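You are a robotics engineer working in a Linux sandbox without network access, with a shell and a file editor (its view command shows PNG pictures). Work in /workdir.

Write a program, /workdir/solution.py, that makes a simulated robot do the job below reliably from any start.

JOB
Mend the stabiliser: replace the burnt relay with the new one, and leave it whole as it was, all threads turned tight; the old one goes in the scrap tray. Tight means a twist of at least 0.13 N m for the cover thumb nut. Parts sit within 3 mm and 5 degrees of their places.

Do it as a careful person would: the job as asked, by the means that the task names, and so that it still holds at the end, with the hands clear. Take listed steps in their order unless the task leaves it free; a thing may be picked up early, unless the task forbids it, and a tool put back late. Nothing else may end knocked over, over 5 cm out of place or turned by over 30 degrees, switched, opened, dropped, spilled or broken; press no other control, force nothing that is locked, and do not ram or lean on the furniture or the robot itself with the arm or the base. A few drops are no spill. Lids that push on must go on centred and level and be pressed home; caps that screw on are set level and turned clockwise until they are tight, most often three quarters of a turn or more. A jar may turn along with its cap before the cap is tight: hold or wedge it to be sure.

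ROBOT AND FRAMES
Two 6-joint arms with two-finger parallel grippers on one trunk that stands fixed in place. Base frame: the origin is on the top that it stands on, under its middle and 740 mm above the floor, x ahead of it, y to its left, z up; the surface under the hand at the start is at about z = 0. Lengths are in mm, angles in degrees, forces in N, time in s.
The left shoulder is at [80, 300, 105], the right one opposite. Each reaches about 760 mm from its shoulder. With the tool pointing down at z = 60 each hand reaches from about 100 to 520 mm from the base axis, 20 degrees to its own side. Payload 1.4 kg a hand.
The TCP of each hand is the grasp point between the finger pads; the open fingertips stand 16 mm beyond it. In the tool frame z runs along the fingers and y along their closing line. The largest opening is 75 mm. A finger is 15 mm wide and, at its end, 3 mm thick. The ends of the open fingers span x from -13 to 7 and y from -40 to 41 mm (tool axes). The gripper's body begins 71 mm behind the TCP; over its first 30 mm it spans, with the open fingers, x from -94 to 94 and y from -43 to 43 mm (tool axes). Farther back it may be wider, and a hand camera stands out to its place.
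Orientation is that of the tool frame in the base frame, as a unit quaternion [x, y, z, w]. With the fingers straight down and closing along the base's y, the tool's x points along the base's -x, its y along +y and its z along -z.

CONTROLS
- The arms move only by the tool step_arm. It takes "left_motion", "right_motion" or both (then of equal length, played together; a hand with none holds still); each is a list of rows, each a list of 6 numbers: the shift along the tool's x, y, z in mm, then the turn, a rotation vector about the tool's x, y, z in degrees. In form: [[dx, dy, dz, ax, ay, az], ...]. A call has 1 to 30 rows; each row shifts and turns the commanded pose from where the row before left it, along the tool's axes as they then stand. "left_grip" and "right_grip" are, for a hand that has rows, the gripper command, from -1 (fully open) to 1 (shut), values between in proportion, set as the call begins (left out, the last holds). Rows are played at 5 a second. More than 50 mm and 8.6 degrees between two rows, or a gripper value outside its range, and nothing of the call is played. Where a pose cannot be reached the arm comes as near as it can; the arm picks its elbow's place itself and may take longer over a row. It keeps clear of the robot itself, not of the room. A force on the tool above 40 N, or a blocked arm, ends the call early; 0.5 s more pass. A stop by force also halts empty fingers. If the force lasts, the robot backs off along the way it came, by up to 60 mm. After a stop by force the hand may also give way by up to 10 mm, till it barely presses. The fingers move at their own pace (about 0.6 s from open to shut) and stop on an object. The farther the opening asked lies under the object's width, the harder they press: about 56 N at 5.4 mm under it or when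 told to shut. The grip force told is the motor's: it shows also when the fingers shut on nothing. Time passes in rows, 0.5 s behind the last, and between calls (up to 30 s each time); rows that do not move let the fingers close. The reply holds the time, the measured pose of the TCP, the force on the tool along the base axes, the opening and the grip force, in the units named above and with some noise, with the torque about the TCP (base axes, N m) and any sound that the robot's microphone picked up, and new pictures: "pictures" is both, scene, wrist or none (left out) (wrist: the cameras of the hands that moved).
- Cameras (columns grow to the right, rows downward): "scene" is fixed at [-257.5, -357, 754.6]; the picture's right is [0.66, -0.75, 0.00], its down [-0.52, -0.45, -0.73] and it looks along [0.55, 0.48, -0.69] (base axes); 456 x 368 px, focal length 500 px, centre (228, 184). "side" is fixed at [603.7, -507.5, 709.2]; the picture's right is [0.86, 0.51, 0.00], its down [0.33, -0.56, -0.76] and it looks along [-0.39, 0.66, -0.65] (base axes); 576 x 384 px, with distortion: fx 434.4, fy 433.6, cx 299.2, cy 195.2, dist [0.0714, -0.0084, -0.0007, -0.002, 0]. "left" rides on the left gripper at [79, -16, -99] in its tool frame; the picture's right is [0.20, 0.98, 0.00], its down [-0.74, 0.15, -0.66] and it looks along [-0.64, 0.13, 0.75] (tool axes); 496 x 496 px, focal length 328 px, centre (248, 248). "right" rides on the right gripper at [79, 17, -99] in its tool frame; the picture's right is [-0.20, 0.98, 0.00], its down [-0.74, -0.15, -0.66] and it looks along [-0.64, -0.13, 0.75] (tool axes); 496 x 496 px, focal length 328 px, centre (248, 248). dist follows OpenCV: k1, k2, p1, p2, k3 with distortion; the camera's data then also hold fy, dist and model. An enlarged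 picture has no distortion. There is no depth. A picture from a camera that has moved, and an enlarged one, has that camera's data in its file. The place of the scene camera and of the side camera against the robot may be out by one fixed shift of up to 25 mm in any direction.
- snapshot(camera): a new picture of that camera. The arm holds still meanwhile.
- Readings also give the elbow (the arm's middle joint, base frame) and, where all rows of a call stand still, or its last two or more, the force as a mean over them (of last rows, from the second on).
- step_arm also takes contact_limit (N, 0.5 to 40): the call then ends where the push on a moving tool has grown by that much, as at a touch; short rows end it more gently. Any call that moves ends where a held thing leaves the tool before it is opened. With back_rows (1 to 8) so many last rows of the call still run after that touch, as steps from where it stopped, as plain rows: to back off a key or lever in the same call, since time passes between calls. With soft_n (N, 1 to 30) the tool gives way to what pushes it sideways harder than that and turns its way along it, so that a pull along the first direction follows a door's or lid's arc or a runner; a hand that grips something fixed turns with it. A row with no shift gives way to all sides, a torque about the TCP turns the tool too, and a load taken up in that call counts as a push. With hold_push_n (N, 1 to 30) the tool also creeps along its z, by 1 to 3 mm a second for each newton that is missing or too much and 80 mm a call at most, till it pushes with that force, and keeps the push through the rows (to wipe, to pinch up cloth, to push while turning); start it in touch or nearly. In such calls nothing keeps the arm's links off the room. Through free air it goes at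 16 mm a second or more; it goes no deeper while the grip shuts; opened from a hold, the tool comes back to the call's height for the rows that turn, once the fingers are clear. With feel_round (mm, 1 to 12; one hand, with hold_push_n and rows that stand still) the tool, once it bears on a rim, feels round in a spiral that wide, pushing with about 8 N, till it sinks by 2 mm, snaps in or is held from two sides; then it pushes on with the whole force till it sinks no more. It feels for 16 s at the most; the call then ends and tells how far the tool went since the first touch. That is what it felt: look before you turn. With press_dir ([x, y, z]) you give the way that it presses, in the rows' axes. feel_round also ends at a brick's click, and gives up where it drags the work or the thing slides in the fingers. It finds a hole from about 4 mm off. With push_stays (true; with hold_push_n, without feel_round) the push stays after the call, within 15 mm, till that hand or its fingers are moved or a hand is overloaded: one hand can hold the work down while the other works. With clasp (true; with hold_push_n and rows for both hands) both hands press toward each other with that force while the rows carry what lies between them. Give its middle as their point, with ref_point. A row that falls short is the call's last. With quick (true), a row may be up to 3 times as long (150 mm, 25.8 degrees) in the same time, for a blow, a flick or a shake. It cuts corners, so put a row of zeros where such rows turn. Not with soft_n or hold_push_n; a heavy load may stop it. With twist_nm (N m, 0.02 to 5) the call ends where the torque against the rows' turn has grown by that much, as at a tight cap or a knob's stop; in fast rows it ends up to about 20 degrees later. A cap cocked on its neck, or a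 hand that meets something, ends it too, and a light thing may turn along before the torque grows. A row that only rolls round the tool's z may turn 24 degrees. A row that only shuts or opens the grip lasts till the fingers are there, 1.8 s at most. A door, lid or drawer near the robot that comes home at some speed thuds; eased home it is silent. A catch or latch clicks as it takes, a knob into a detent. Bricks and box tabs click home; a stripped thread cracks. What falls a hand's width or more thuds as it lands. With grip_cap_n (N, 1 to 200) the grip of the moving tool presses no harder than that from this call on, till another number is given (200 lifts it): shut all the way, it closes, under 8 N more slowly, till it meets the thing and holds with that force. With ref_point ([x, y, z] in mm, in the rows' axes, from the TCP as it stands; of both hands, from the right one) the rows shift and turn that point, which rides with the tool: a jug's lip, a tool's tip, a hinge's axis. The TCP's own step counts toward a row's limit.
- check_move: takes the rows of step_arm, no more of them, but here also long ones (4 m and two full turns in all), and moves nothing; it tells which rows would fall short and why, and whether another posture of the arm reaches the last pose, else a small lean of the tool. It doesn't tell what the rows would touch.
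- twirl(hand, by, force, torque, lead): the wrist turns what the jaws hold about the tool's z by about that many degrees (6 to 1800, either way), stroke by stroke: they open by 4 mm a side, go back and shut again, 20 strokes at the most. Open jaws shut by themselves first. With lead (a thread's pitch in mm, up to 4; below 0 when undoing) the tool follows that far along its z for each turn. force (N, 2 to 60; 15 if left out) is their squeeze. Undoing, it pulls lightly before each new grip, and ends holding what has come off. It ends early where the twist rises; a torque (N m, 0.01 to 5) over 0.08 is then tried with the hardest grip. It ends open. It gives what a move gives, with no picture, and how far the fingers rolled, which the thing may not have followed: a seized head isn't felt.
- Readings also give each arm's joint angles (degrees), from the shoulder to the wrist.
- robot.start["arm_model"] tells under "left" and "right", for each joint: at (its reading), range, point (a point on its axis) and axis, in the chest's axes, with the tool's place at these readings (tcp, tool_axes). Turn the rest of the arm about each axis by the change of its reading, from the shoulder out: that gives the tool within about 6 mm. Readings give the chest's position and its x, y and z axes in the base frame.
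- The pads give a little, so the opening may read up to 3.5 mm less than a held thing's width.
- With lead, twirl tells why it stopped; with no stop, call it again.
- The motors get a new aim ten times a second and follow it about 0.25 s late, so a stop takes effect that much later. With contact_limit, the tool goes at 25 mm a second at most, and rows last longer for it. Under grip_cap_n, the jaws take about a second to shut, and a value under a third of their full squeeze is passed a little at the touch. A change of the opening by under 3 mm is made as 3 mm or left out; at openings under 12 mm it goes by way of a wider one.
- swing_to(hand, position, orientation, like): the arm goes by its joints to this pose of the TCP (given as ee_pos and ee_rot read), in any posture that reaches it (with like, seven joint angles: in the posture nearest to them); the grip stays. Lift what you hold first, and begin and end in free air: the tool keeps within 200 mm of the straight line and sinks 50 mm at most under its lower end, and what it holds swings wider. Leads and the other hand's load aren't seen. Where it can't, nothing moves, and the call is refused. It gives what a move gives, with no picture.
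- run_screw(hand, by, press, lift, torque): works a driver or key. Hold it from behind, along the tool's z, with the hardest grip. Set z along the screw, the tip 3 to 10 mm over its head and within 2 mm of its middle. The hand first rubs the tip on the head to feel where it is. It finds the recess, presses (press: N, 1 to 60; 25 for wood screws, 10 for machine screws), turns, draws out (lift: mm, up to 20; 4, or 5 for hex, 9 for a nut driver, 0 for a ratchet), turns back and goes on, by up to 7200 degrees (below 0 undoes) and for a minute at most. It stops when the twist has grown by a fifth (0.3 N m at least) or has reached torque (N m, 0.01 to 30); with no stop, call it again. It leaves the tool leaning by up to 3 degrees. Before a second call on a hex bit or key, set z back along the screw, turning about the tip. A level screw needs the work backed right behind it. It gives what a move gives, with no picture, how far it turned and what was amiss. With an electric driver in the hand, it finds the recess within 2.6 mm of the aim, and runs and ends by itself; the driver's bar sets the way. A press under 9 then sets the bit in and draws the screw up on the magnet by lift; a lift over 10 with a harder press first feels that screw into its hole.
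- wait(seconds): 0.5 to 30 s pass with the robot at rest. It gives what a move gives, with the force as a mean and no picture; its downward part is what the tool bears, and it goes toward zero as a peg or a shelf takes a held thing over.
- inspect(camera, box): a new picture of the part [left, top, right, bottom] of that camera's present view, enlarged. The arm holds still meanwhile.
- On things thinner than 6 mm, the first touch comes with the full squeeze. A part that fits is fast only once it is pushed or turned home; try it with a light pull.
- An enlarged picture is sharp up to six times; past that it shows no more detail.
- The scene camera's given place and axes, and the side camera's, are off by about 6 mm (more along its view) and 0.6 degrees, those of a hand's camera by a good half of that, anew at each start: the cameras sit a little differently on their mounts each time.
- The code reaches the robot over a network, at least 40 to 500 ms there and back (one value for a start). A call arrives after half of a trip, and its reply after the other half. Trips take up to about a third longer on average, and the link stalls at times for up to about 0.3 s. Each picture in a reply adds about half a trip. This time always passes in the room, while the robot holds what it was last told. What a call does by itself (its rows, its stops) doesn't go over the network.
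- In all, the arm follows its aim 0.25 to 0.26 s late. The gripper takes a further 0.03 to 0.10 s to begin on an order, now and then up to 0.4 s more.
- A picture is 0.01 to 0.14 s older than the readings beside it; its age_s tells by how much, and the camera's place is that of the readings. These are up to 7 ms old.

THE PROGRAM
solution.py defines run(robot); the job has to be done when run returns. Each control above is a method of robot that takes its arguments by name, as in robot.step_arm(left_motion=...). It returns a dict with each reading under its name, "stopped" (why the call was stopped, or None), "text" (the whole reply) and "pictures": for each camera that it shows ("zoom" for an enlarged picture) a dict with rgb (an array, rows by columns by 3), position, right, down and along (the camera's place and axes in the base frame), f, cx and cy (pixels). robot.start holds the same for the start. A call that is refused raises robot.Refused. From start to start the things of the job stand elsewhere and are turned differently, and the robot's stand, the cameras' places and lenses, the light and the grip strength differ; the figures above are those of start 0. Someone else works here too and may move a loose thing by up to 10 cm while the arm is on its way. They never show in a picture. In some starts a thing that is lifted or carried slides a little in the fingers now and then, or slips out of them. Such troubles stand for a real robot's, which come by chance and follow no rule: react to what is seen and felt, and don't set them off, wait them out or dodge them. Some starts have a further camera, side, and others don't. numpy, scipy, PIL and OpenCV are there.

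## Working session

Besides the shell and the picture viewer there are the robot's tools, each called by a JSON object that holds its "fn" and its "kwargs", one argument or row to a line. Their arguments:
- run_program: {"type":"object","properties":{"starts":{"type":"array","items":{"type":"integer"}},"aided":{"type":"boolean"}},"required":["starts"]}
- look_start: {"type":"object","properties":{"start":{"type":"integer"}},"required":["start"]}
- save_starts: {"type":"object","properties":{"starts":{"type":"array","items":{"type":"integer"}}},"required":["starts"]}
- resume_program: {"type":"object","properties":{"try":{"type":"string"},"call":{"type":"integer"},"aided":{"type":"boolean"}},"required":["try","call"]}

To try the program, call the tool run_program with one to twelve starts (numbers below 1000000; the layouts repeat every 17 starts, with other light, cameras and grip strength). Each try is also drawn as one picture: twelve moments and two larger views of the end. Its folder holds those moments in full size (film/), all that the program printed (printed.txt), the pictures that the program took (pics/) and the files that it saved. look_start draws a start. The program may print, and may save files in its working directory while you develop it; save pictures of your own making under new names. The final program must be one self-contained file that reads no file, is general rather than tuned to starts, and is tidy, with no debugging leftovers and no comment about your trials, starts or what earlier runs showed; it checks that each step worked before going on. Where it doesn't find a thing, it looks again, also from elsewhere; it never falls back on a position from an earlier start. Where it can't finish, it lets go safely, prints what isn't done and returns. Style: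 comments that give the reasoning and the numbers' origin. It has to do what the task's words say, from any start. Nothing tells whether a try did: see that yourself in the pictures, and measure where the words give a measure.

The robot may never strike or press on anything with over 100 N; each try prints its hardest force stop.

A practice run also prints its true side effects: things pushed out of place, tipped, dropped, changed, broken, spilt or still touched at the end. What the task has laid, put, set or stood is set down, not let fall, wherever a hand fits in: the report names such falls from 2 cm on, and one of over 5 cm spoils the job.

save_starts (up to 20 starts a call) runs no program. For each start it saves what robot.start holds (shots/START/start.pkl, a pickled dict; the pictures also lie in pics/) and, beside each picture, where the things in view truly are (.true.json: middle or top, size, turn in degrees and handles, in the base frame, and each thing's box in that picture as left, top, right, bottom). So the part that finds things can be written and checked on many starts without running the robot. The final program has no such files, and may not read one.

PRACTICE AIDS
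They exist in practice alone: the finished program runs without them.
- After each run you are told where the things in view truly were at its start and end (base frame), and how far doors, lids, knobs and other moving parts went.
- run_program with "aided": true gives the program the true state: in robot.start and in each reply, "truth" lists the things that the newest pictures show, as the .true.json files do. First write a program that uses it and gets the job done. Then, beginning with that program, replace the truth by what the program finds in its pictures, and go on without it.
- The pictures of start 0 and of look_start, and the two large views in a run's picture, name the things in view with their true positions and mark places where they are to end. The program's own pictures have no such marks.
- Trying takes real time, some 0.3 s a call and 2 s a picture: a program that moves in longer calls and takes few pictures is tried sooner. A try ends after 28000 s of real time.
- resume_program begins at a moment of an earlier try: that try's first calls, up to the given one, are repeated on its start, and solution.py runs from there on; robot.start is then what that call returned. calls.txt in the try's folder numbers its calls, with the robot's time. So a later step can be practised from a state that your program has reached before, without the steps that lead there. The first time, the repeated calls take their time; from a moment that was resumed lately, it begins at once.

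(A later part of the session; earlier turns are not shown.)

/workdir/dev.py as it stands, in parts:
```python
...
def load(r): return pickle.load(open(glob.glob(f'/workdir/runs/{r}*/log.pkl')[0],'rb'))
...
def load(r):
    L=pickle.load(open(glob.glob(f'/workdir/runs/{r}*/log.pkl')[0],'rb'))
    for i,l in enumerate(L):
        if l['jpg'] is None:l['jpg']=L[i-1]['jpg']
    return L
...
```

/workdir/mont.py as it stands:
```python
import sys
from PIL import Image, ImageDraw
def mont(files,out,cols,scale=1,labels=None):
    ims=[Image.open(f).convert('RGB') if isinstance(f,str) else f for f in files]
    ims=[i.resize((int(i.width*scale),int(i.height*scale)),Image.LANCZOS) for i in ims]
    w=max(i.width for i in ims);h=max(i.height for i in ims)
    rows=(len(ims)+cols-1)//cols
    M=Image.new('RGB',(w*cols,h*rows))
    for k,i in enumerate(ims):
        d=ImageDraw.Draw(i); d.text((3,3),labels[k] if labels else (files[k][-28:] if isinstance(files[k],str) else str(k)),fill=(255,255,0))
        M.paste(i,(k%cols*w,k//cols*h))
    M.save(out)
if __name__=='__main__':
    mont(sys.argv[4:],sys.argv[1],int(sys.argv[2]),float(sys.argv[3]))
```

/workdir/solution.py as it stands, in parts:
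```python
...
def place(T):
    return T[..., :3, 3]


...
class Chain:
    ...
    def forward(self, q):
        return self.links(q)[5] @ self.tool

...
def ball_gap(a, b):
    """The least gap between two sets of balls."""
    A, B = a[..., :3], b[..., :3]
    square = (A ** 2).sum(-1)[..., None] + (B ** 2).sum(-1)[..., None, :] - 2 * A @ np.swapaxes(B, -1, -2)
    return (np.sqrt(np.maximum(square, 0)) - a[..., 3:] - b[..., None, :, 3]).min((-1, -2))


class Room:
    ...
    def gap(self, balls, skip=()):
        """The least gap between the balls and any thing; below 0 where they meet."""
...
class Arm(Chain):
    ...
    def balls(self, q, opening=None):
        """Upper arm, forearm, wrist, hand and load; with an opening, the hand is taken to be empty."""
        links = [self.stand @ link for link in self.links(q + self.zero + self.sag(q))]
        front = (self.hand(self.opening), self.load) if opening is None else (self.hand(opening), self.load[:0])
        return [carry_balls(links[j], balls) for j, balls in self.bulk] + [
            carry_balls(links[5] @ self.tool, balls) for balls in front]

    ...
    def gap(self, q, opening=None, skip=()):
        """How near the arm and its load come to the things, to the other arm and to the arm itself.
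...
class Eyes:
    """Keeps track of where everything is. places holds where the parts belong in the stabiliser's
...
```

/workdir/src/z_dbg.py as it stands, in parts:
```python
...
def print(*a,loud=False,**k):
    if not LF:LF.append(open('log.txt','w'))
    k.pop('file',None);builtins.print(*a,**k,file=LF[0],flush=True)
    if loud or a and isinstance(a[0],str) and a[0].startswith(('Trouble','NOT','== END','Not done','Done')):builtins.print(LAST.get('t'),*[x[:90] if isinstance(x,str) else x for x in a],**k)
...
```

View /workdir/v/a.png

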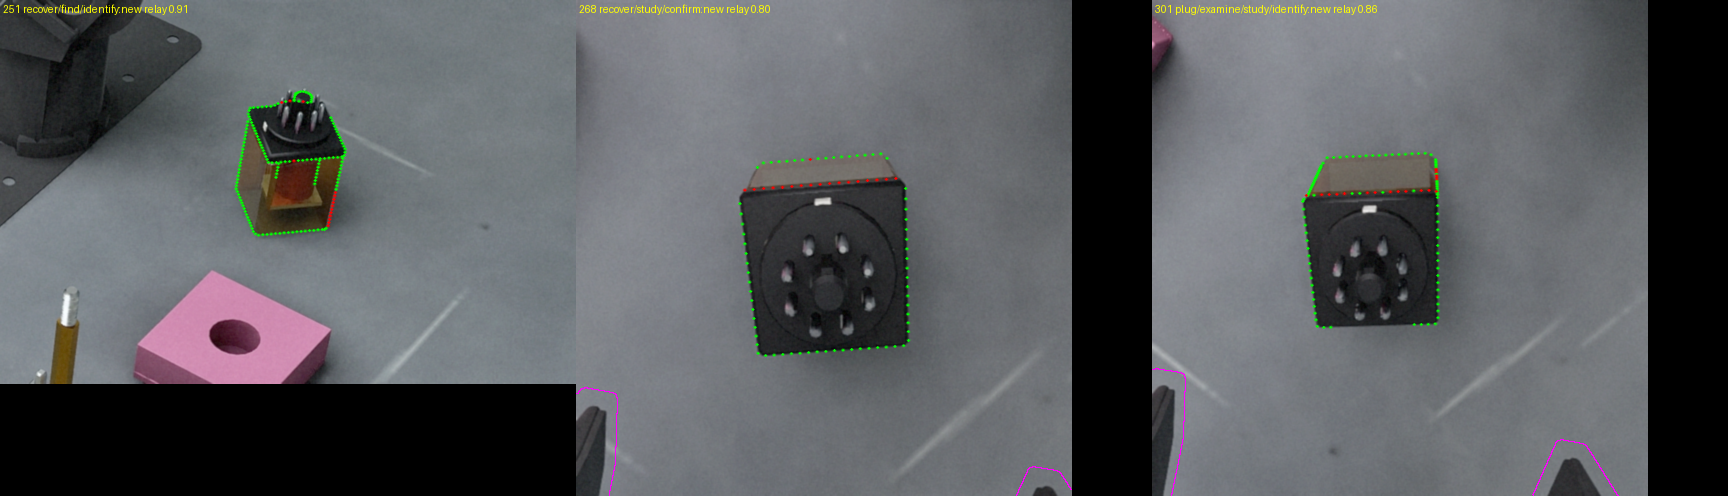

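```bash
cd /workdir; grep -h -B1 "robot's body" runs/039_start*/steps.txt | cut -c1-420
```

```text
333 497.9 scrap/set_down/carry_over/go r n4 p[179.3, -169.1, 81.6] f[-0.6, 0.4, 2.0] o34.4 q[ 99 -27   0 150  64 128 -81] | right joints allow a turn about the tool's z of: [70.0, -10.0]
335 498.9 scrap/set_down/move r n2 p[178.7, -169.5, 78.2] f[0.2, 0.7, 2.5] o34.4 q[ 99 -27   0 151  63 128 -81] | right hand out of reach, approached as far as the arm can: row 1 (row 1: the arm would meet the robot's body; short by 11.0 mm and 0.0 degrees) / right joints allow a turn about the tool's z of: [0.0, -10.0]
--
376 585.0 plug/fetch/pick/lower l n1 p[54.1, 86.9, 30.4] f[0.0, 0.5, 2.2] o49.9 q[100 -39   0 158  23 105  18] | left joints allow a turn about the tool's z of: [0.0, -100.0]
377 585.9 plug/fetch/pick/lower l n1 p[54.1, 87.0, 30.4] f[-0.2, 1.6, 1.1] o49.9 q[100 -39   0 158  23 105  18] | left hand out of reach, approached as far as the arm can: row 1 (row 1: the arm would meet the robot's body; short by 3.0 mm and 0.0 degrees) / left joints allow a turn about the tool's z of: [0.0, -100.0]
--
397 615.6 plug/fetch/pick/lower l n1 p[53.2, 86.9, 30.5] f[-2.3, -1.1, 2.3] o49.9 q[100 -39   0 158  23 105  18] | left joints allow a turn about the tool's z of: [0.0, -100.0]
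398 616.5 plug/fetch/pick/lower l n1 p[53.3, 87.0, 30.3] f[-1.3, -0.2, 0.8] o49.9 q[100 -39   0 158  23 106  18] | left hand out of reach, approached as far as the arm can: row 1 (row 1: the arm would meet the robot's body; short by 3.0 mm and 0.0 degrees) / left joints allow a turn about the tool's z of: [0.0, -100.0]
--
332 611.7 pull/lower l n1 p[192.4, -146.9, 75.3] f[-0.3, 1.0, 0.4] o0.0 q[ 93  34   0  97  19 147 -52] | left joints allow a turn about the tool's z of: [20.0, -170.0]
333 612.8 pull/lower l n1 p[192.4, -146.9, 75.3] f[-0.6, 1.1, 1.5] o0.0 q[ 93  34   0  97  19 147 -52] | left hand out of reach, approached as far as the arm can: row 1 (row 1: the arm would meet the robot's body; short by 3.0 mm and 1.0 degrees) / left joints allow a turn about the tool's z of: [20.0, -170.0]
--
423 773.2 plug/fetch/pick/go l n12 p[81.9, 163.3, 80.2] f[0.3, -1.8, 0.5] o49.8 q[ 99 -31   0 137  73  90 -81] | left joints allow a turn about the tool's z of: [20.0, -220.0]
425 774.9 plug/fetch/pick/move l n1 p[82.3, 166.0, 76.0] f[-0.6, -1.8, 1.9] o49.8 q[ 99 -31   0 138  73  90 -81] | left hand out of reach, approached as far as the arm can: row 1 (row 1: the arm would meet the robot's body; short by 7.0 mm and 0.0 degrees) / left joints allow a turn about the tool's z of: [20.0, -80.0]
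--
437 801.1 plug/fetch/pick/go l n12 p[81.6, 166.7, 79.9] f[2.2, -1.2, 1.1] o49.8 q[ 62 -27   0 136  72  89  62] | left joints allow a turn about the tool's z of: [200.0, -40.0]
439 802.8 plug/fetch/pick/move l n1 p[81.4, 166.3, 76.7] f[1.6, -3.2, 1.9] o49.8 q[ 64 -27   0 136  71  90  63] | left hand out of reach, approached as far as the arm can: row 1 (row 1: the arm would meet the robot's body; short by 6.0 mm and 1.0 degrees) / left joints allow a turn about the tool's z of: [80.0, -40.0]
--
453 832.7 plug/fetch/pick/go l n12 p[72.8, 166.7, 77.8] f[-1.8, -0.9, 0.4] o49.8 q[122 -21   0 138  74 106 -57] | left joints allow a turn about the tool's z of: [20.0, 0.0]
455 834.4 plug/fetch/pick/move l n1 p[72.8, 166.8, 77.8] f[-1.2, -2.4, 0.5] o49.8 q[122 -21   0 138  74 106 -57] | left hand out of reach, approached as far as the arm can: row 1 (row 1: the arm would meet the robot's body; short by 9.0 mm and 1.0 degrees) / left joints allow a turn about the tool's z of: [20.0, 0.0]
--
468 861.1 plug/fetch/pick/go l n7 p[87.0, 166.2, 79.9] f[3.2, -0.6, 0.4] o49.8 q[ 46 -12   0 133  75  74  44] | left joints allow a turn about the tool's z of: [180.0, -50.0]
470 862.8 plug/fetch/pick/move l n1 p[87.7, 166.5, 76.5] f[2.3, 0.0, 0.2] o49.8 q[ 46 -12   0 134  74  75  44] | left hand out of reach, approached as far as the arm can: row 1 (row 1: the arm would meet the robot's body; short by 9.0 mm and 1.0 degrees) / left joints allow a turn about the tool's z of: [180.0, -50.0]
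```

```bash
cd /workdir; cat x/body2.py | head -60; python3 -c "
import pickle
S=pickle.load(open('shots/0/start.pkl','rb'))
print(S.keys());print(S['arm_model']['left'])"
```

```text
from dev import *
import pickle
rows=pickle.load(open('x/bodyrows.pkl','rb'));S=pickle.load(open('shots/0/start.pkl','rb'))
class R: start=S
e=Eyes(R);A={a.side:a for a in e.arms}
for a in e.arms:a.sag=lambda q:0*q;a.stand=np.eye(4)
H=[(A[s],A[s].balls(q,75),q) for s,h,q,_ in rows if h]
def near(a,B):
    p=place(a.forward(B[2]))
G=[]
for a,B,q in H:
    up,fo,wr,ha,_=B;b=np.vstack([wr,ha]);g={}
    for n in('mast','foot',a.side):
        g[n if n in('mast','foot') else 'base']=e.room.gap(b,[x for x in('mast','foot','left','right','table') if x!=n])
    g['up']=ball_gap(ha,up);G.append(g)
for n in('mast','foot','base','up'):
    v=[g[n] for g in G if min(g,key=g.get)==n];print(n,len(v),np.percentile(v,[5,25,50,75,90,97]))
# fit own-base model
I=[i for i,g in enumerate(G) if min(g,key=g.get) in('base','up')]
def model(x,i):
    a,B,q=H[i];b=np.vstack([B[2],B[3]]).copy();b[:,:3]-=a.base
    def box(lo,hi):
        d=np.maximum(np.array(lo)-b[:,:3],b[:,:3]-np.array(hi));return (norm(np.maximum(d,0),axis=1)+np.minimum(d.max(1),0)-b[:,3]).min()
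    return [box((-x[0],-x[1],0),(x[2],x[1],x[3])),box((-x[4],-x[5],-50),(x[6],x[5],x[7])),ball_gap(B[3],B[0])-x[8]]
x0=np.array([55,55,60,135,36,100,36,20,5.])
r=least_squares(lambda x:np.r_[[min(model(x,i)) for i in I],(x-x0)/10],x0,loss='soft_l1',f_scale=4);print(r.x,np.percentile(r.fun[:len(I)],[5,25,50,75,90,97]))
print(np.bincount([np.argmin(model(r.x,i)) for i in I]))
I=[i for i,g in enumerate(G) if min(g,key=g.get) not in('base','up')]
for k,nm in enumerate(['wrist','fingers','body','cam']):
    v=[]
    for i in I:
        a,B,q=H[i];ha=B[3];g=[e.room.gap(b,('left','right','table')) for b in(B[2],ha[:26],ha[26:-3],ha[-3:])]
        if np.argmin(g)==k:v.append(min(g))
    print(nm,len(v),np.percentile(v,[5,25,50,75,90,97]) if v else '')
dict_keys(['stopped', 'text', 't', 'left_ee_pos', 'left_ee_rot', 'left_force', 'left_wrist_torque', 'left_opening', 'left_grasp_force', 'left_joint angles', 'left_elbow', 'right_ee_pos', 'right_ee_rot', 'right_force', 'right_wrist_torque', 'right_opening', 'right_grasp_force', 'right_joint angles', 'right_elbow', 'chest position', 'chest axes', 'pictures', 'arm_model'])
{'at': [0.54, 24.77, 0.01, 75.3, 80.15, 89.5, 0.62], 'range': [[-148.0, 173.0], [-88.0, 118.0], [0.0, 0.0], [2.0, 175.0], [-88.0, 88.0], [2.0, 178.0], [-118.0, 118.0]], 'point': [[60.0, 300.0, -40.9], [80.0, 299.8, 0.0], [80.0, 299.8, 0.0], [190.6, 298.7, 239.7], [442.3, 296.4, 256.0], [481.5, 296.0, 181.8], [441.9, 296.1, 146.7]], 'axis': [[0.0, 0.0, -1.0], [0.0094, 1.0, 0.0], [0.0, 0.0, 0.0], [0.0094, 1.0, 0.0], [0.0094, 1.0, 0.0], [1.0, -0.0094, -0.004], [0.0041, 0.0086, 1.0]], 'slides': [False, False, False, False, False, False, False], 'tcp': [397.3, 294.9, 15.9], 'tool_axes': [[-1.0, -0.0013, 0.0041], [-0.0013, 1.0, -0.0086], [-0.0041, -0.0086, -1.0]]}
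```

```bash
cd /workdir; cat > x/body3.py <<'EOF'
from dev import *
import pickle
S=pickle.load(open('shots/0/start.pkl','rb'))
class R: start=S
e=Eyes(R);A={a.side:a for a in e.arms}
for a in e.arms:a.sag=lambda q:0*q;a.stand=np.eye(4)
for s,q,o in [('right',[99,-27,151,63,128,-81],34),('left',[100,-39,158,23,105,18],50),('left',[93,34,97,19,147,-52],0),('left',[99,-31,138,73,90,-81],50),('left',[64,-27,136,71,90,63],50),('left',[122,-21,138,74,106,-57],50),('left',[46,-12,134,74,75,44],50)]:
    a=A[s];q=np.array(q,float);up,fo,wr,ha,_=a.balls(q,o)
    print(s,q,place(a.forward(q)).round())
    for nm,b in dict(fore=fo,wrist=wr,fing=ha[:26],rail=ha[26:35],motor=ha[35:36],cam=ha[36:]).items():
        print('   ',nm,{n:round(float(a.body.gap(b,[x for x in('mast','foot','left','right','table') if x!=n]))) for n in('mast','foot',s)},'up',round(float(ball_gap(b,up))))
rows=pickle.load(open('x/bodyrows.pkl','rb'));print(len(rows),sum(r[1] for r in rows),rows[0])
EOF
PYTHONPATH=. python3 x/body3.py; ls x; grep -l check_move x/* runs/*/solution.py | head
```

```text
b1.py
b2.py
b3.py
b4.py
bench.py
body.py
body2.py
body3.py
bodyrows.pkl
common.py
e1.py
e10.py
e11.py
e12.py
e13.py
e14.py
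e15.py
e16.py
e17.py
e2.py
e3.py
e4.py
e5.py
e6.py
e7.py
e8.py
e9.py
j1.py
j2.py
k1.py
lf.py
lf2.py
lf3.py
lib0.py
runs/003_start0/solution.py
runs/033_start1/solution.py
runs/036_start0/solution.pyTraceback (most recent call last):
  File "/workdir/x/body3.py", line 1, in <module>
    from dev import *
  File "/workdir/dev.py", line 4, in <module>
    exec(''.join(open(f).read() for f in sorted(glob.glob('/workdir/src/[a-y]_*.py'))))
    ~~~~^^^^^^^^^^^^^^^^^^^^^^^^^^^^^^^^^^^^^^^^^^^^^^^^^^^^^^^^^^^^^^^^^^^^^^^^^^^^^^^
  File "<string>", line 1, in <module>
ModuleNotFoundError: No module named 'cv2'
```

```bash
cd /workdir; python3 -c "exec(open('x/body3.py').read())"; tail -32 runs/036_start0/solution.py
```

```text
right [ 99. -27. 151.  63. 128. -81.] [ 178. -172.   77.]
    fore {'mast': 122, 'foot': 149, 'right': 105} up -26
    wrist {'mast': 65, 'foot': 63, 'right': 44} up 66
    fing {'mast': 120, 'foot': 98, 'right': 24} up 93
    rail {'mast': 94, 'foot': 81, 'right': 6} up 59
    motor {'mast': 119, 'foot': 104, 'right': 30} up 65
    cam {'mast': 180, 'foot': 164, 'right': 66} up 90
left [100. -39. 158.  23. 105.  18.] [53. 87. 30.]
    fore {'mast': 157, 'foot': 173, 'left': 78} up -26
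    wrist {'mast': 68, 'foot': 91, 'left': 60} up 96
    fing {'mast': 17, 'foot': 7, 'left': 103} up 169
    rail {'mast': 26, 'foot': 24, 'left': 76} up 135
    motor {'mast': 74, 'foot': 63, 'left': 71} up 118
    cam {'mast': 136, 'foot': 126, 'left': 8} up 108
left [ 93.  34.  97.  19. 147. -52.] [ 195. -144.   78.]
    fore {'mast': 40, 'foot': 68, 'left': 235} up -26
    wrist {'mast': 69, 'foot': 58, 'left': 333} up 233
    fing {'mast': 143, 'foot': 127, 'left': 355} up 297
    rail {'mast': 96, 'foot': 79, 'left': 327} up 267
    motor {'mast': 88, 'foot': 72, 'left': 344} up 253
    cam {'mast': 87, 'foot': 67, 'left': 254} up 191
left [ 99. -31. 138.  73.  90. -81.] [ 83. 166.  77.]
    fore {'mast': 136, 'foot': 199, 'left': 160} up -26
    wrist {'mast': 70, 'foot': 107, 'left': 94} up 94
    fing {'mast': 88, 'foot': 78, 'left': 25} up 71
    rail {'mast': 78, 'foot': 77, 'left': 24} up 54
    motor {'mast': 110, 'foot': 113, 'left': 62} up 79
    cam {'mast': 172, 'foot': 161, 'left': 68} up 99
left [ 64. -27. 136.  71.  90.  63.] [ 82. 165.  77.]
    fore {'mast': 191, 'foot': 216, 'left': 162} up -26
    wrist {'mast': 158, 'foot': 150, 'left': 95} up 102
    fing {'mast': 109, 'foot': 91, 'left': 26} up 71
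    rail {'mast': 109, 'foot': 91, 'left': 25} up 55
    motor {'mast': 153, 'foot': 137, 'left': 63} up 89
    cam {'mast': 102, 'foot': 107, 'left': 82} up 109
left [122. -21. 138.  74. 106. -57.] [ 74. 168.  79.]
    fore {'mast': 96, 'foot': 174, 'left': 149} up -26
    wrist {'mast': 59, 'foot': 89, 'left': 81} up 93
    fing {'mast': 90, 'foot': 80, 'left': 23} up 60
    rail {'mast': 80, 'foot': 71, 'left': 15} up 43
    motor {'mast': 101, 'foot': 105, 'left': 51} up 78
    cam {'mast': 150, 'foot': 150, 'left': 70} up 76
left [ 46. -12. 134.  74.  75.  44.] [ 85. 169.  75.]
    fore {'mast': 233, 'foot': 225, 'left': 155} up -26
    wrist {'mast': 204, 'foot': 184, 'left': 91} up 105
    fing {'mast': 124, 'foot': 107, 'left': 22} up 64
    rail {'mast': 131, 'foot': 110, 'left': 17} up 51
    motor {'mast': 179, 'foot': 158, 'left': 61} up 90
    cam {'mast': 118, 'foot': 120, 'left': 91} up 85
420 369 ('left', True, array([ 99.28,   7.78, 104.42,  85.11, 108.94, -77.73]), array([[ -7.88, -20.05,  98.77,  82.48,  92.67,  -9.26],
       [  2.15, -18.1 , 100.55,  82.06,  94.94, -18.83],
       [ 12.17, -16.15, 102.32,  81.64,  97.22, -28.39],
       [ 22.2 , -14.2 , 104.09,  81.22,  99.49, -37.95],
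       [ 32.22, -12.25, 105.87,  80.8 , 101.76, -47.52],
       [ 42.24, -10.29, 107.64,  80.38, 104.03, -57.08],
       [ 52.27,  -8.34, 109.42,  79.96, 106.3 , -66.65],
       [ 62.29,  -6.39, 111.19,  79.54, 108.57, -76.21],
       [ 72.31,  -4.44, 112.96,  79.12, 110.85, -85.77],
       [ 82.34,  -2.49, 114.74,  78.7 , 113.12, -95.34],
       [ 84.08,  -1.72, 114.04,  79.35, 112.77, -93.48],
       [ 85.79,  -0.92, 113.3 ,  79.98, 112.42, -91.67],
       [ 87.46,  -0.08, 112.51,  80.6 , 112.05, -89.91],
       [ 89.08,   0.8 , 111.67,  81.19, 111.68, -88.21],
       [ 90.67,   1.71, 110.78,  81.78, 111.29, -86.55],
       [ 92.21,   2.65, 109.85,  82.35, 110.91, -84.95],
       [ 93.71,   3.62, 108.86,  82.91, 110.51, -83.41],
       [ 95.17,   4.62, 107.83,  83.46, 110.12, -81.91],
       [ 96.58,   5.65, 106.74,  84.01, 109.73, -80.47],
       [ 97.95,   6.7 , 105.61,  84.56, 109.33, -79.07],
       [ 99.28,   7.78, 104.42,  85.11, 108.94, -77.73]]))
        states[k+1]=state(job);print(f'== END call {CALLS[0]} t {LAST["t"]} real {time.time()-t0:.0f}')
    finally:dump();pickle.dump(states,open('states.pkl','wb'))
TRIES=3

def run(robot):
    job=Job(robot);out=[];t0=time.time()
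    a=job.arms[0]
    for b in job.arms: job.park(b)
    while len(out)<420 and time.time()-t0<1200:
        a=job.arms[len(out)%4==3];m=a.mirror
        kind=rng.integers(3)
        cen=[np.zeros(3),np.zeros(3),a.base][kind]
        d=bearing(rng.uniform(-180,180))
        p=cen+d*rng.uniform(40,120)+EZ*rng.uniform(15,200 if kind==1 else 70)
        T=a.facing(p,0,0)
        T=pose(p,turn(bearing(rng.uniform(-180,180))*rng.uniform(0,65))@a.facing(p,0,rng.uniform(-115,115))[:3,:3])
        Ts=shift(*(d*np.linspace(150,0,20)[:,None]).T)@T
        q,short=a.backward(Ts)
        ok=(a.slack(q)>2)&(short==0)
        if not ok[0]:continue
        n=len(ok) if ok.all() else ok.argmin()
        q=q[:n]
        if n<8 or a.gap(q[0],50,("table",))<45 or a.gap(q[-1],50,("table",))>15:continue
        way=np.linspace(a.q,q[0],11)
        if a.gap(way,50,("table",)).min()<40:continue
        P=a.forward(np.vstack([way[1:],q[1:]]));P=np.concatenate([a.read[None],P])
        rows=unscrew(inv(P[:-1])@P[1:])
        try:r=robot.check_move(**{a.side+"_motion":rows.round(3).tolist()})
        except robot.Refused as e:print(e,loud=True);continue
        out.append((a.side,np.vstack([way[1:],q[1:]]),r["text"]))
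    pickle.dump(out,open("body.pkl","wb"));builtins.print(len(out),time.time()-t0,out[0][2],out[1][2],out[2][2],list(r))
```

```bash
cd /workdir; grep -H "left the tool" runs/*/log.txt runs/*/printed.txt | cut -c1-260; ls runs | awk -F_ '{print $1}' | uniq -c | tail -14; grep -H Trouble runs/03[0-8]*/{log,printed}.txt 2>/dev/null| cut -c1-160 | sort | uniq -c | head -50
```

```text
runs/039_start46/log.txt:   ! 460.8 stopped in row 5 (right hand): the held thing left the tool; the commanded pose is now the measured one thud take_cover_off/put_aside/set_down/carry_over/go
runs/039_start46/log.txt:   ! 748.5 stopped in row 7 (left hand): the held thing left the tool; the commanded pose is now the measured one  plug/insert/carry_over/go
runs/031_start0/printed.txt:   ! 775.6 stopped in row 7 (right hand): the held thing left the tool; the commanded pose is now the measured one  take_cover_off/put_aside/set_down/carry_over/go
      1 026
      1 027
      1 028
      1 029
      1 030
      1 031
      3 032
      1 033
      1 034
      1 035
      1 036
      1 037
     12 038
     12 039
      1 runs/031_start0/printed.txt:Trouble: the cover slipped out of the fingers.
      1 runs/032_start1/printed.txt:Trouble: the new relay doesn't show in its place.
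      2 runs/032_start1/printed.txt:Trouble: the new relay was in the fingers' way.
      2 runs/032_start6/printed.txt:Trouble: the burnt relay doesn't come out.
      1 runs/032_start6/printed.txt:Trouble: the burnt relay doesn't show in its place.
```

```bash
cd /workdir; for d in runs/038*; do echo "$d: $(grep -c . $d/printed.txt) $(grep -h 'Trouble\|END\|NOT' $d/printed.txt $d/log.txt 2>/dev/null | cut -c1-70 | tr '\n' '|' | cut -c1-300)"; done; grep -h -B3 -A3 "left the tool" runs/039_start46/steps.txt | cut -c1-330
```

```text
runs/038_start20: 1 122.7 == END call 83 t 122.7 real 113|== END call 83 t 122.7 real 113|
runs/038_start21: 1 112.5 == END call 82 t 112.5 real 108|== END call 82 t 112.5 real 108|
runs/038_start22: 1 119.4 == END call 87 t 119.4 real 114|== END call 87 t 119.4 real 114|
runs/038_start23: 1 121.9 == END call 88 t 121.9 real 119|== END call 88 t 121.9 real 119|
runs/038_start24: 1 145.9 == END call 91 t 145.9 real 134|== END call 91 t 145.9 real 134|
runs/038_start25: 1 133.0 == END call 83 t 133.0 real 117|== END call 83 t 133.0 real 117|
runs/038_start26: 1 120.0 == END call 86 t 120.0 real 115|== END call 86 t 120.0 real 115|
runs/038_start27: 1 119.0 == END call 84 t 119.0 real 113|== END call 84 t 119.0 real 113|
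runs/038_start28: 1 113.4 == END call 83 t 113.4 real 101|== END call 83 t 113.4 real 101|
runs/038_start29: 1 117.5 == END call 86 t 117.5 real 107|== END call 86 t 117.5 real 107|
runs/038_start30: 1 124.2 == END call 82 t 124.2 real 114|== END call 82 t 124.2 real 114|
runs/038_start33: 1 197.9 == END call 128 t 197.9 real 159|== END call 128 t 197.9 real 159|
265 454.2 take_cover_off/put_aside/set_down/carry_over/go r n7 p[336.4, -51.6, 264.9] f[0.5, -0.1, -1.1] o13.7 q[ 37  14   0  58  82  71 -32] | right joints allow a turn about the tool's z of: [160.0, -80.0]
266 456.6 take_cover_off/put_aside/set_down/carry_over/go r n7 p[434.0, -159.7, 226.5] f[3.2, 1.6, 0.3] o13.7 q[ 16  16   0  65  72  72 -30] | right joints allow a turn about the tool's z of: [150.0, -90.0]
267 458.6 take_cover_off/put_aside/set_down/carry_over/go r n6 p[478.3, -283.9, 196.9] f[-4.0, 1.2, -6.8] o13.7 q[ -2  17   0  71  64  73 -28] | right joints allow a turn about the tool's z of: [150.0, -90.0]
268 460.8 take_cover_off/put_aside/set_down/carry_over/go r n6 p[490.5, -385.9, 188.9] f[0.1, 0.8, 0.6] o0.0 q[-15  18   0  73  58  73 -27] | right joints allow a turn about the tool's z of: [150.0, -90.0] / heard: thud / stopped in row 5 (right hand): the held thing left the tool; the commanded pose is now the measured one
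269 462.4 recover/retreat/rest l n3 p[243.1, 358.5, 233.2] f[-0.1, -0.3, 0.1] o48.3 q[-18 -22   0  96  83  91   2] | left joints allow a turn about the tool's z of: [130.0, -130.0]
270 464.0 recover/retreat/lift/move r n4 p[488.7, -385.1, 230.0] f[-5.4, 2.3, -4.1] o0.0 q[-15  20   0  60  68  73 -27] | right joints allow a turn about the tool's z of: [150.0, -90.0]
271 465.8 recover/retreat/park/go r n5 p[338.9, -373.6, 248.8] f[3.4, -1.2, 4.2] o0.0 q[-17  -6   0  83  76  83 -11] | right joints allow a turn about the tool's z of: [140.0, -110.0]
--
456 743.5 plug/fetch/lift/move l n2 p[226.4, 210.2, 73.1] f[1.4, -0.6, -1.9] o34.2 q[ 31 -16   0 129  61  82 -43] | left joints allow a turn about the tool's z of: [70.0, -180.0]
457 744.7 plug/fetch/lift/move l n2 p[226.0, 210.5, 83.2] f[-0.7, 0.7, -3.4] o34.2 q[ 31 -17   0 127  63  82 -43] | left joints allow a turn about the tool's z of: [70.0, -180.0]
458 745.8 plug/fetch/lift/move l n2 p[226.3, 209.7, 97.2] f[-0.7, 1.2, -3.2] o34.2 q[ 31 -17   0 124  67  82 -43] | left joints allow a turn about the tool's z of: [70.0, -180.0]
459 748.5 plug/insert/carry_over/go l n11 p[250.2, 187.5, 145.3] f[0.0, -0.4, 0.9] o0.0 q[ 31 -10   0 108  73  84 -27] | left joints allow a turn about the tool's z of: [90.0, -160.0] / stopped in row 7 (left hand): the held thing left the tool; the commanded pose is now the measured one
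460 749.9 recover/retreat/rest r n3 p[244.6, -359.3, 235.5] f[0.2, 0.4, -0.6] o74.9 q[-19 -23   0  97  82  89  -1] | right joints allow a turn about the tool's z of: [130.0, -130.0]
461 751.5 recover/retreat/lift/move l n4 p[249.3, 188.0, 183.7] f[-2.4, 1.0, -3.1] o0.0 q[ 31  -9   0  99  82  84 -27] | left joints allow a turn about the tool's z of: [90.0, -160.0]
462 753.9 recover/retreat/park/go l n8 p[264.5, 294.0, 211.5] f[0.3, -1.0, -0.8] o0.0 q[  2 -16   0  97  83  88  -9] | left joints allow a turn about the tool's z of: [120.0, -140.0]
```

View /workdir/runs/039_start46/film.png

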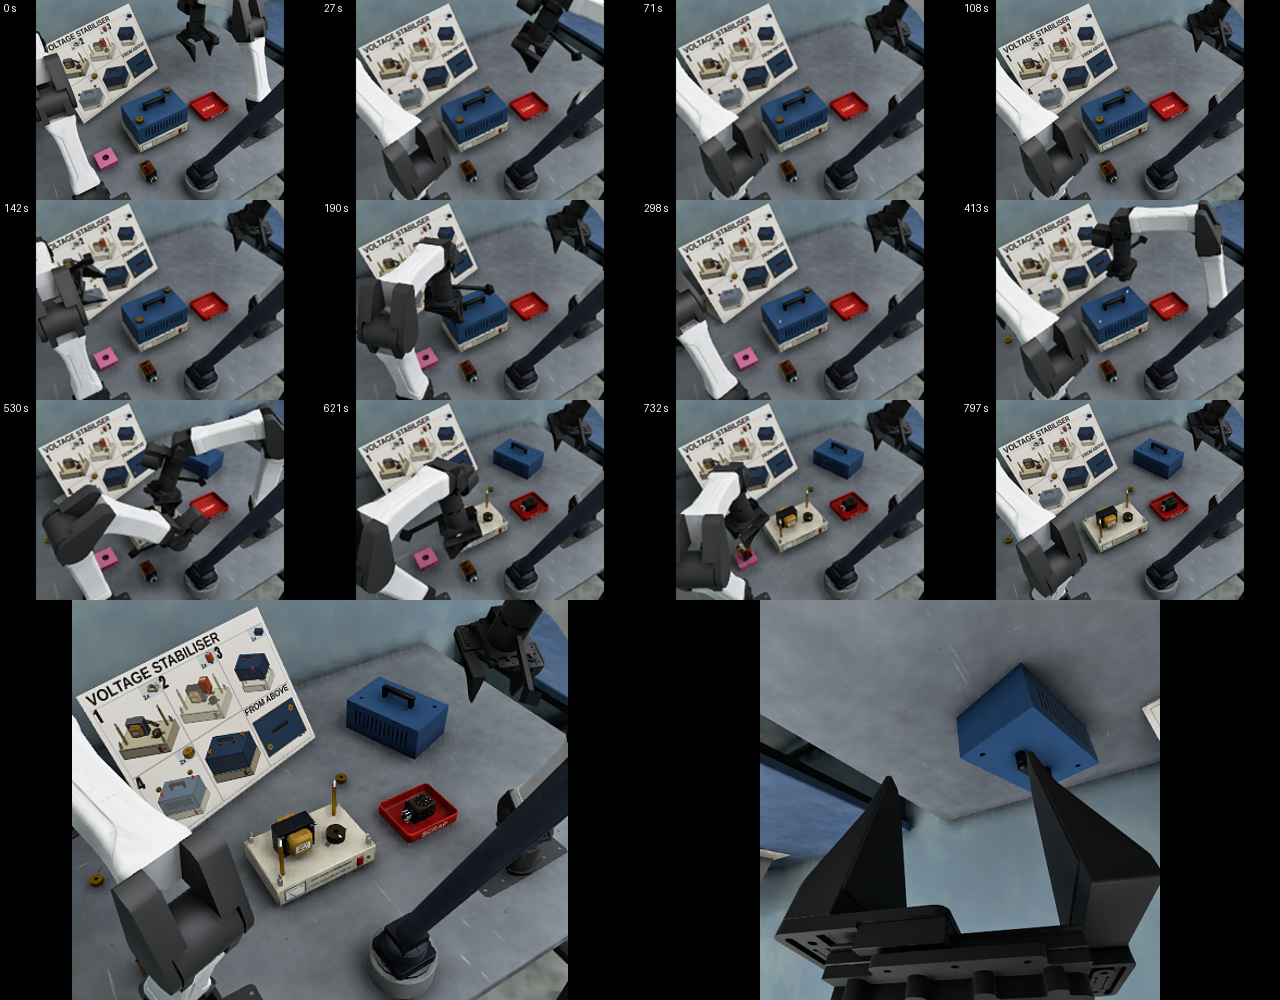

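```bash
cd /workdir; sed -n '/^31[5-9] /,/^335 /p' runs/039_start50/steps.txt | cut -c1-150 | tail -14; grep -n "^  S " runs/039_start50/log.txt; grep -h "other arm\|other hand" runs/039*/steps.txt | head -3 | cut -c1-400;  cat >> x/body3.py <<'EOF'
print('----')
EOF
grep -h "^[0-9]* [0-9.]* pull/pick/rest r" runs/039_start50/steps.txt | cut -c1-200
```

```text
321 587.5 pull/pick/lower r n1 p[243.4, -146.4, 98.9] f[1.1, 1.6, 1.2] o49.9 q[ 46   3   0 108  72  88 -43] | right joints allow a turn about the tool
323 589.9 pull/pick/rest r n3 p[243.0, -146.2, 98.9] f[0.8, 1.1, 2.5] o34.2 q[ 46   3   0 108  73  88 -43] | right joints allow a turn about the tool'
324 591.1 pull/go/rest l n1 p[240.6, 359.6, 231.3] f[0.5, -0.4, -0.5] o0.0 q[-18 -22   0  97  83  91   0] | left joints allow a turn about the tool's 
325 595.7 pull/go l n12 p[161.7, 193.6, 264.9] f[1.9, 1.7, 1.5] o0.0 q[ 52 -42   0 102  86 108  64] | left joints allow a turn about the tool's z of: 
326 599.0 pull/go l n11 p[121.6, 136.2, 264.6] f[1.5, 1.8, -4.2] o0.0 q[ 85 -32   0  98  88 120  65] | left joints allow a turn about the tool's z of:
327 602.1 pull/go l n11 p[137.1, 23.6, 233.9] f[0.9, 4.9, -4.2] o0.0 q[ 94   5   0  80  86 128  15] | left joints allow a turn about the tool's z of: 
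328 605.1 pull/go l n11 p[130.5, -101.9, 135.2] f[-3.1, -4.7, 0.6] o0.0 q[100  36   0  71  74 136 -31] | left joints allow a turn about the tool's z o
329 608.2 pull/go l n11 p[193.3, -148.3, 85.2] f[-1.5, -3.8, -0.7] o0.0 q[ 93  34   0  95  22 146 -53] | left joints allow a turn about the tool's z o
330 609.5 pull/move l n1 p[191.9, -147.7, 81.6] f[-0.6, -2.8, 1.3] o0.0 q[ 93  34   0  96  19 147 -52] | left joints allow a turn about the tool's z o
331 610.5 pull/move l n1 p[193.2, -147.4, 77.7] f[1.9, 5.2, 0.3] o0.0 q[ 93  34   0  96  19 147 -52] | left joints allow a turn about the tool's z of:
332 611.7 pull/lower l n1 p[192.4, -146.9, 75.3] f[-0.3, 1.0, 0.4] o0.0 q[ 93  34   0  97  19 147 -52] | left joints allow a turn about the tool's z o
333 612.8 pull/lower l n1 p[192.4, -146.9, 75.3] f[-0.6, 1.1, 1.5] o0.0 q[ 93  34   0  97  19 147 -52] | left hand out of reach, approached as far as 
334 614.4 recover/retreat/let_go/rest r n3 p[242.9, -146.3, 98.9] f[1.3, 0.9, 0.9] o50.2 q[ 46   3   0 108  72  88 -43] | right joints allow a turn ab
335 616.1 recover/retreat/lift/move l n4 p[193.6, -142.4, 100.0] f[0.5, 0.8, -1.3] o0.0 q[ 93  32   0  94  26 147 -52] | left joints allow a turn abou
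7:  S [253.5 -91.2   0.    0.    0.   -0.2] ([253.0, -90.0, 67.0], -90.0, 0) [-0.1 -0.2 -0.1  0.5 -0.6  0.7  0.2 -0.9  1.2 -0.   0.1] [ 0.3  0.2  0.2 -3.3  1.3 -0.4 -0.2  0.9 -0.2  0.3 -0.4] [-0.4  6.2  2.9] [-3.3 -2.4 -4.7]
323 589.9 pull/pick/rest r n3 p[243.0, -146.2, 98.9] f[0.8, 1.1, 2.5] o34.2 q[ 46   3   0 108  73  88 -43] | right joints allow a turn about the tool's z of: [170.0, -70.0]
360 671.2 pull/pick/rest r n3 p[240.8, -144.9, 91.1] f[1.2, 0.3, 1.3] o34.2 q[ 47 -17   0 127  52 110  44] | right joints allow a turn about the tool's z of: [70.0, -180.0]
```

```bash
cd /workdir; cat > x/body4.py <<'EOF'
from dev import *
import pickle
S=pickle.load(open('shots/0/start.pkl','rb'))
class R: start=S
e=Eyes(R);l,r=e.arms
for a in e.arms:a.sag=lambda q:0*q;a.stand=np.eye(4)
L=l.balls(np.array([93,34,97,19,147,-52.]),0);Rr=r.balls(np.array([46,3,108,73,88,-43.]),34)
nm='up fore wrist hand'.split()
for i in range(4):print(nm[i],[round(float(ball_gap(L[i],Rr[j]))) for j in range(4)], round(float(e.room.gap(L[i],('table','left')))))
EOF
python3 -c "exec(open('x/body4.py').read())"; grep -n "pull/go l\|pull/lower l\|recover" runs/039_start50/steps.txt | sed -n 8,22p | cut -c1-150; grep -n "pull" runs/039_start43/steps.txt | tail -8 | cut -c1-150
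```

```text
up [324, 226, 230, 220] 114
fore [117, 149, 139, 108] 40
wrist [39, 174, 168, 111] 56
hand [38, 162, 107, 12] 36
263:334 614.4 recover/retreat/let_go/rest r n3 p[242.9, -146.3, 98.9] f[1.3, 0.9, 0.9] o50.2 q[ 46   3   0 108  72  88 -43] | right joints allow a tur
264:335 616.1 recover/retreat/lift/move l n4 p[193.6, -142.4, 100.0] f[0.5, 0.8, -1.3] o0.0 q[ 93  32   0  94  26 147 -52] | left joints allow a turn 
265:336 618.0 recover/retreat/lift/move r n5 p[243.1, -146.6, 135.4] f[-0.9, -1.2, -2.2] o50.2 q[ 46   3   0 100  81  88 -43] | right joints allow a t
266:337 621.1 recover/retreat/rest r n3 p[243.3, -146.3, 135.5] f[-0.1, -0.4, -1.1] o60.3 q[ 46   3   0 100  81  88 -43] | right joints allow a turn a
267:338 622.8 recover/retreat/lift/move l n4 p[191.8, -142.8, 129.5] f[1.0, 2.6, -3.4] o0.0 q[ 93  30   0  89  34 145 -52] | left joints allow a turn 
268:339 624.4 recover/retreat/lift/move r n4 p[244.4, -145.6, 173.3] f[0.8, 2.5, 0.0] o60.3 q[ 46   0   0  93  86  88 -44] | right joints allow a turn
269:340 628.6 recover/retreat/park/go l n9 p[113.8, -60.9, 92.2] f[0.3, -4.6, -0.3] o0.0 q[ 90  29   0  78  73 105 -18] | left joints allow a turn abo
270:341 631.2 recover/retreat/park/go l n9 p[71.2, 13.8, 216.2] f[1.1, -3.4, 3.6] o0.0 q[ 90   2   0  80  83 100  25] | left joints allow a turn about
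271:342 634.0 recover/retreat/park/go l n8 p[65.2, 100.5, 309.9] f[-1.5, -1.8, 3.8] o0.0 q[ 93 -28   0  86  86 109  69] | left joints allow a turn abo
272:343 636.6 recover/retreat/park/go l n8 p[143.0, 155.0, 300.7] f[-3.6, -1.3, 1.6] o0.0 q[ 64 -36   0  92  86 107  62] | left joints allow a turn ab
273:344 639.1 recover/retreat/park/go l n8 p[232.7, 246.0, 259.2] f[-1.1, -1.8, 1.1] o0.0 q[ 18 -28   0  95  84  98  27] | left joints allow a turn ab
274:345 641.6 recover/retreat/park/go l n8 p[240.7, 359.0, 231.4] f[0.6, -1.4, 1.6] o0.0 q[-17 -23   0  98  82  92   0] | left joints allow a turn abo
275:346 644.5 recover/retreat/park/go r n10 p[267.7, -276.2, 208.9] f[3.0, 0.3, 2.1] o60.3 q[  9 -12   0  95  86  89 -17] | right joints allow a turn 
276:347 647.2 recover/retreat/park/go r n9 p[244.3, -353.4, 226.1] f[1.8, 0.9, 1.3] o60.3 q[-17 -19   0  96  85  90   2] | right joints allow a turn a
288:361 673.3 pull/go l n5 p[322.8, 242.6, 203.0] f[-0.5, 0.0, -0.9] o0.0 q[ 2 -8  0 95 73 76 12] | left joints allow a turn about the tool's z of: [1
264:330 548.5 pull/bear r n3 p[238.9, -26.1, 105.6] f[1.5, 3.9, -21.0] o34.2 q[ 61  17   0  89  71  90 -32] | right joints allow a turn about the tool
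265:331 549.9 pull/bear r n3 p[239.7, -26.3, 107.1] f[0.2, -0.2, -22.8] o34.2 q[ 61  17   0  89  70  90 -32] | right joints allow a turn about the too
266:332 551.3 pull/bear r n3 p[239.0, -26.5, 109.5] f[1.2, 1.5, -22.0] o34.2 q[ 61  16   0  89  70  90 -32] | right joints allow a turn about the tool
267:333 552.6 pull/bear r n3 p[264.0, -1.2, 178.0] f[-1.0, -0.9, -1.4] o34.2 q[ 61   8   0  85  65  93 -33] | right joints allow a turn about the tool
268:334 554.2 pull/ease/bear l n4 p[194.1, -31.1, 65.0] f[1.7, 0.0, 6.9] o0.0 q[ 91  29   0 100  53 151  18] | left joints allow a turn about the tool
269:335 555.8 pull/ease/bear l n3 p[195.8, -28.3, 67.7] f[0.1, 1.3, 0.1] o0.0 q[ 91  29   0 100  54 151  17] | left joints allow a turn about the tool
270:336 557.4 pull/lift/move l n4 p[196.7, -28.0, 89.9] f[-0.1, -0.6, -1.7] o0.0 q[ 91  28   0  96  60 151  17] | left joints allow a turn about the t
271:337 559.0 pull/move r n4 p[240.3, -25.3, 176.0] f[-3.6, -4.8, -5.0] o34.2 q[ 61  18   0  72  86  90 -32] | right joints allow a turn about the too
```

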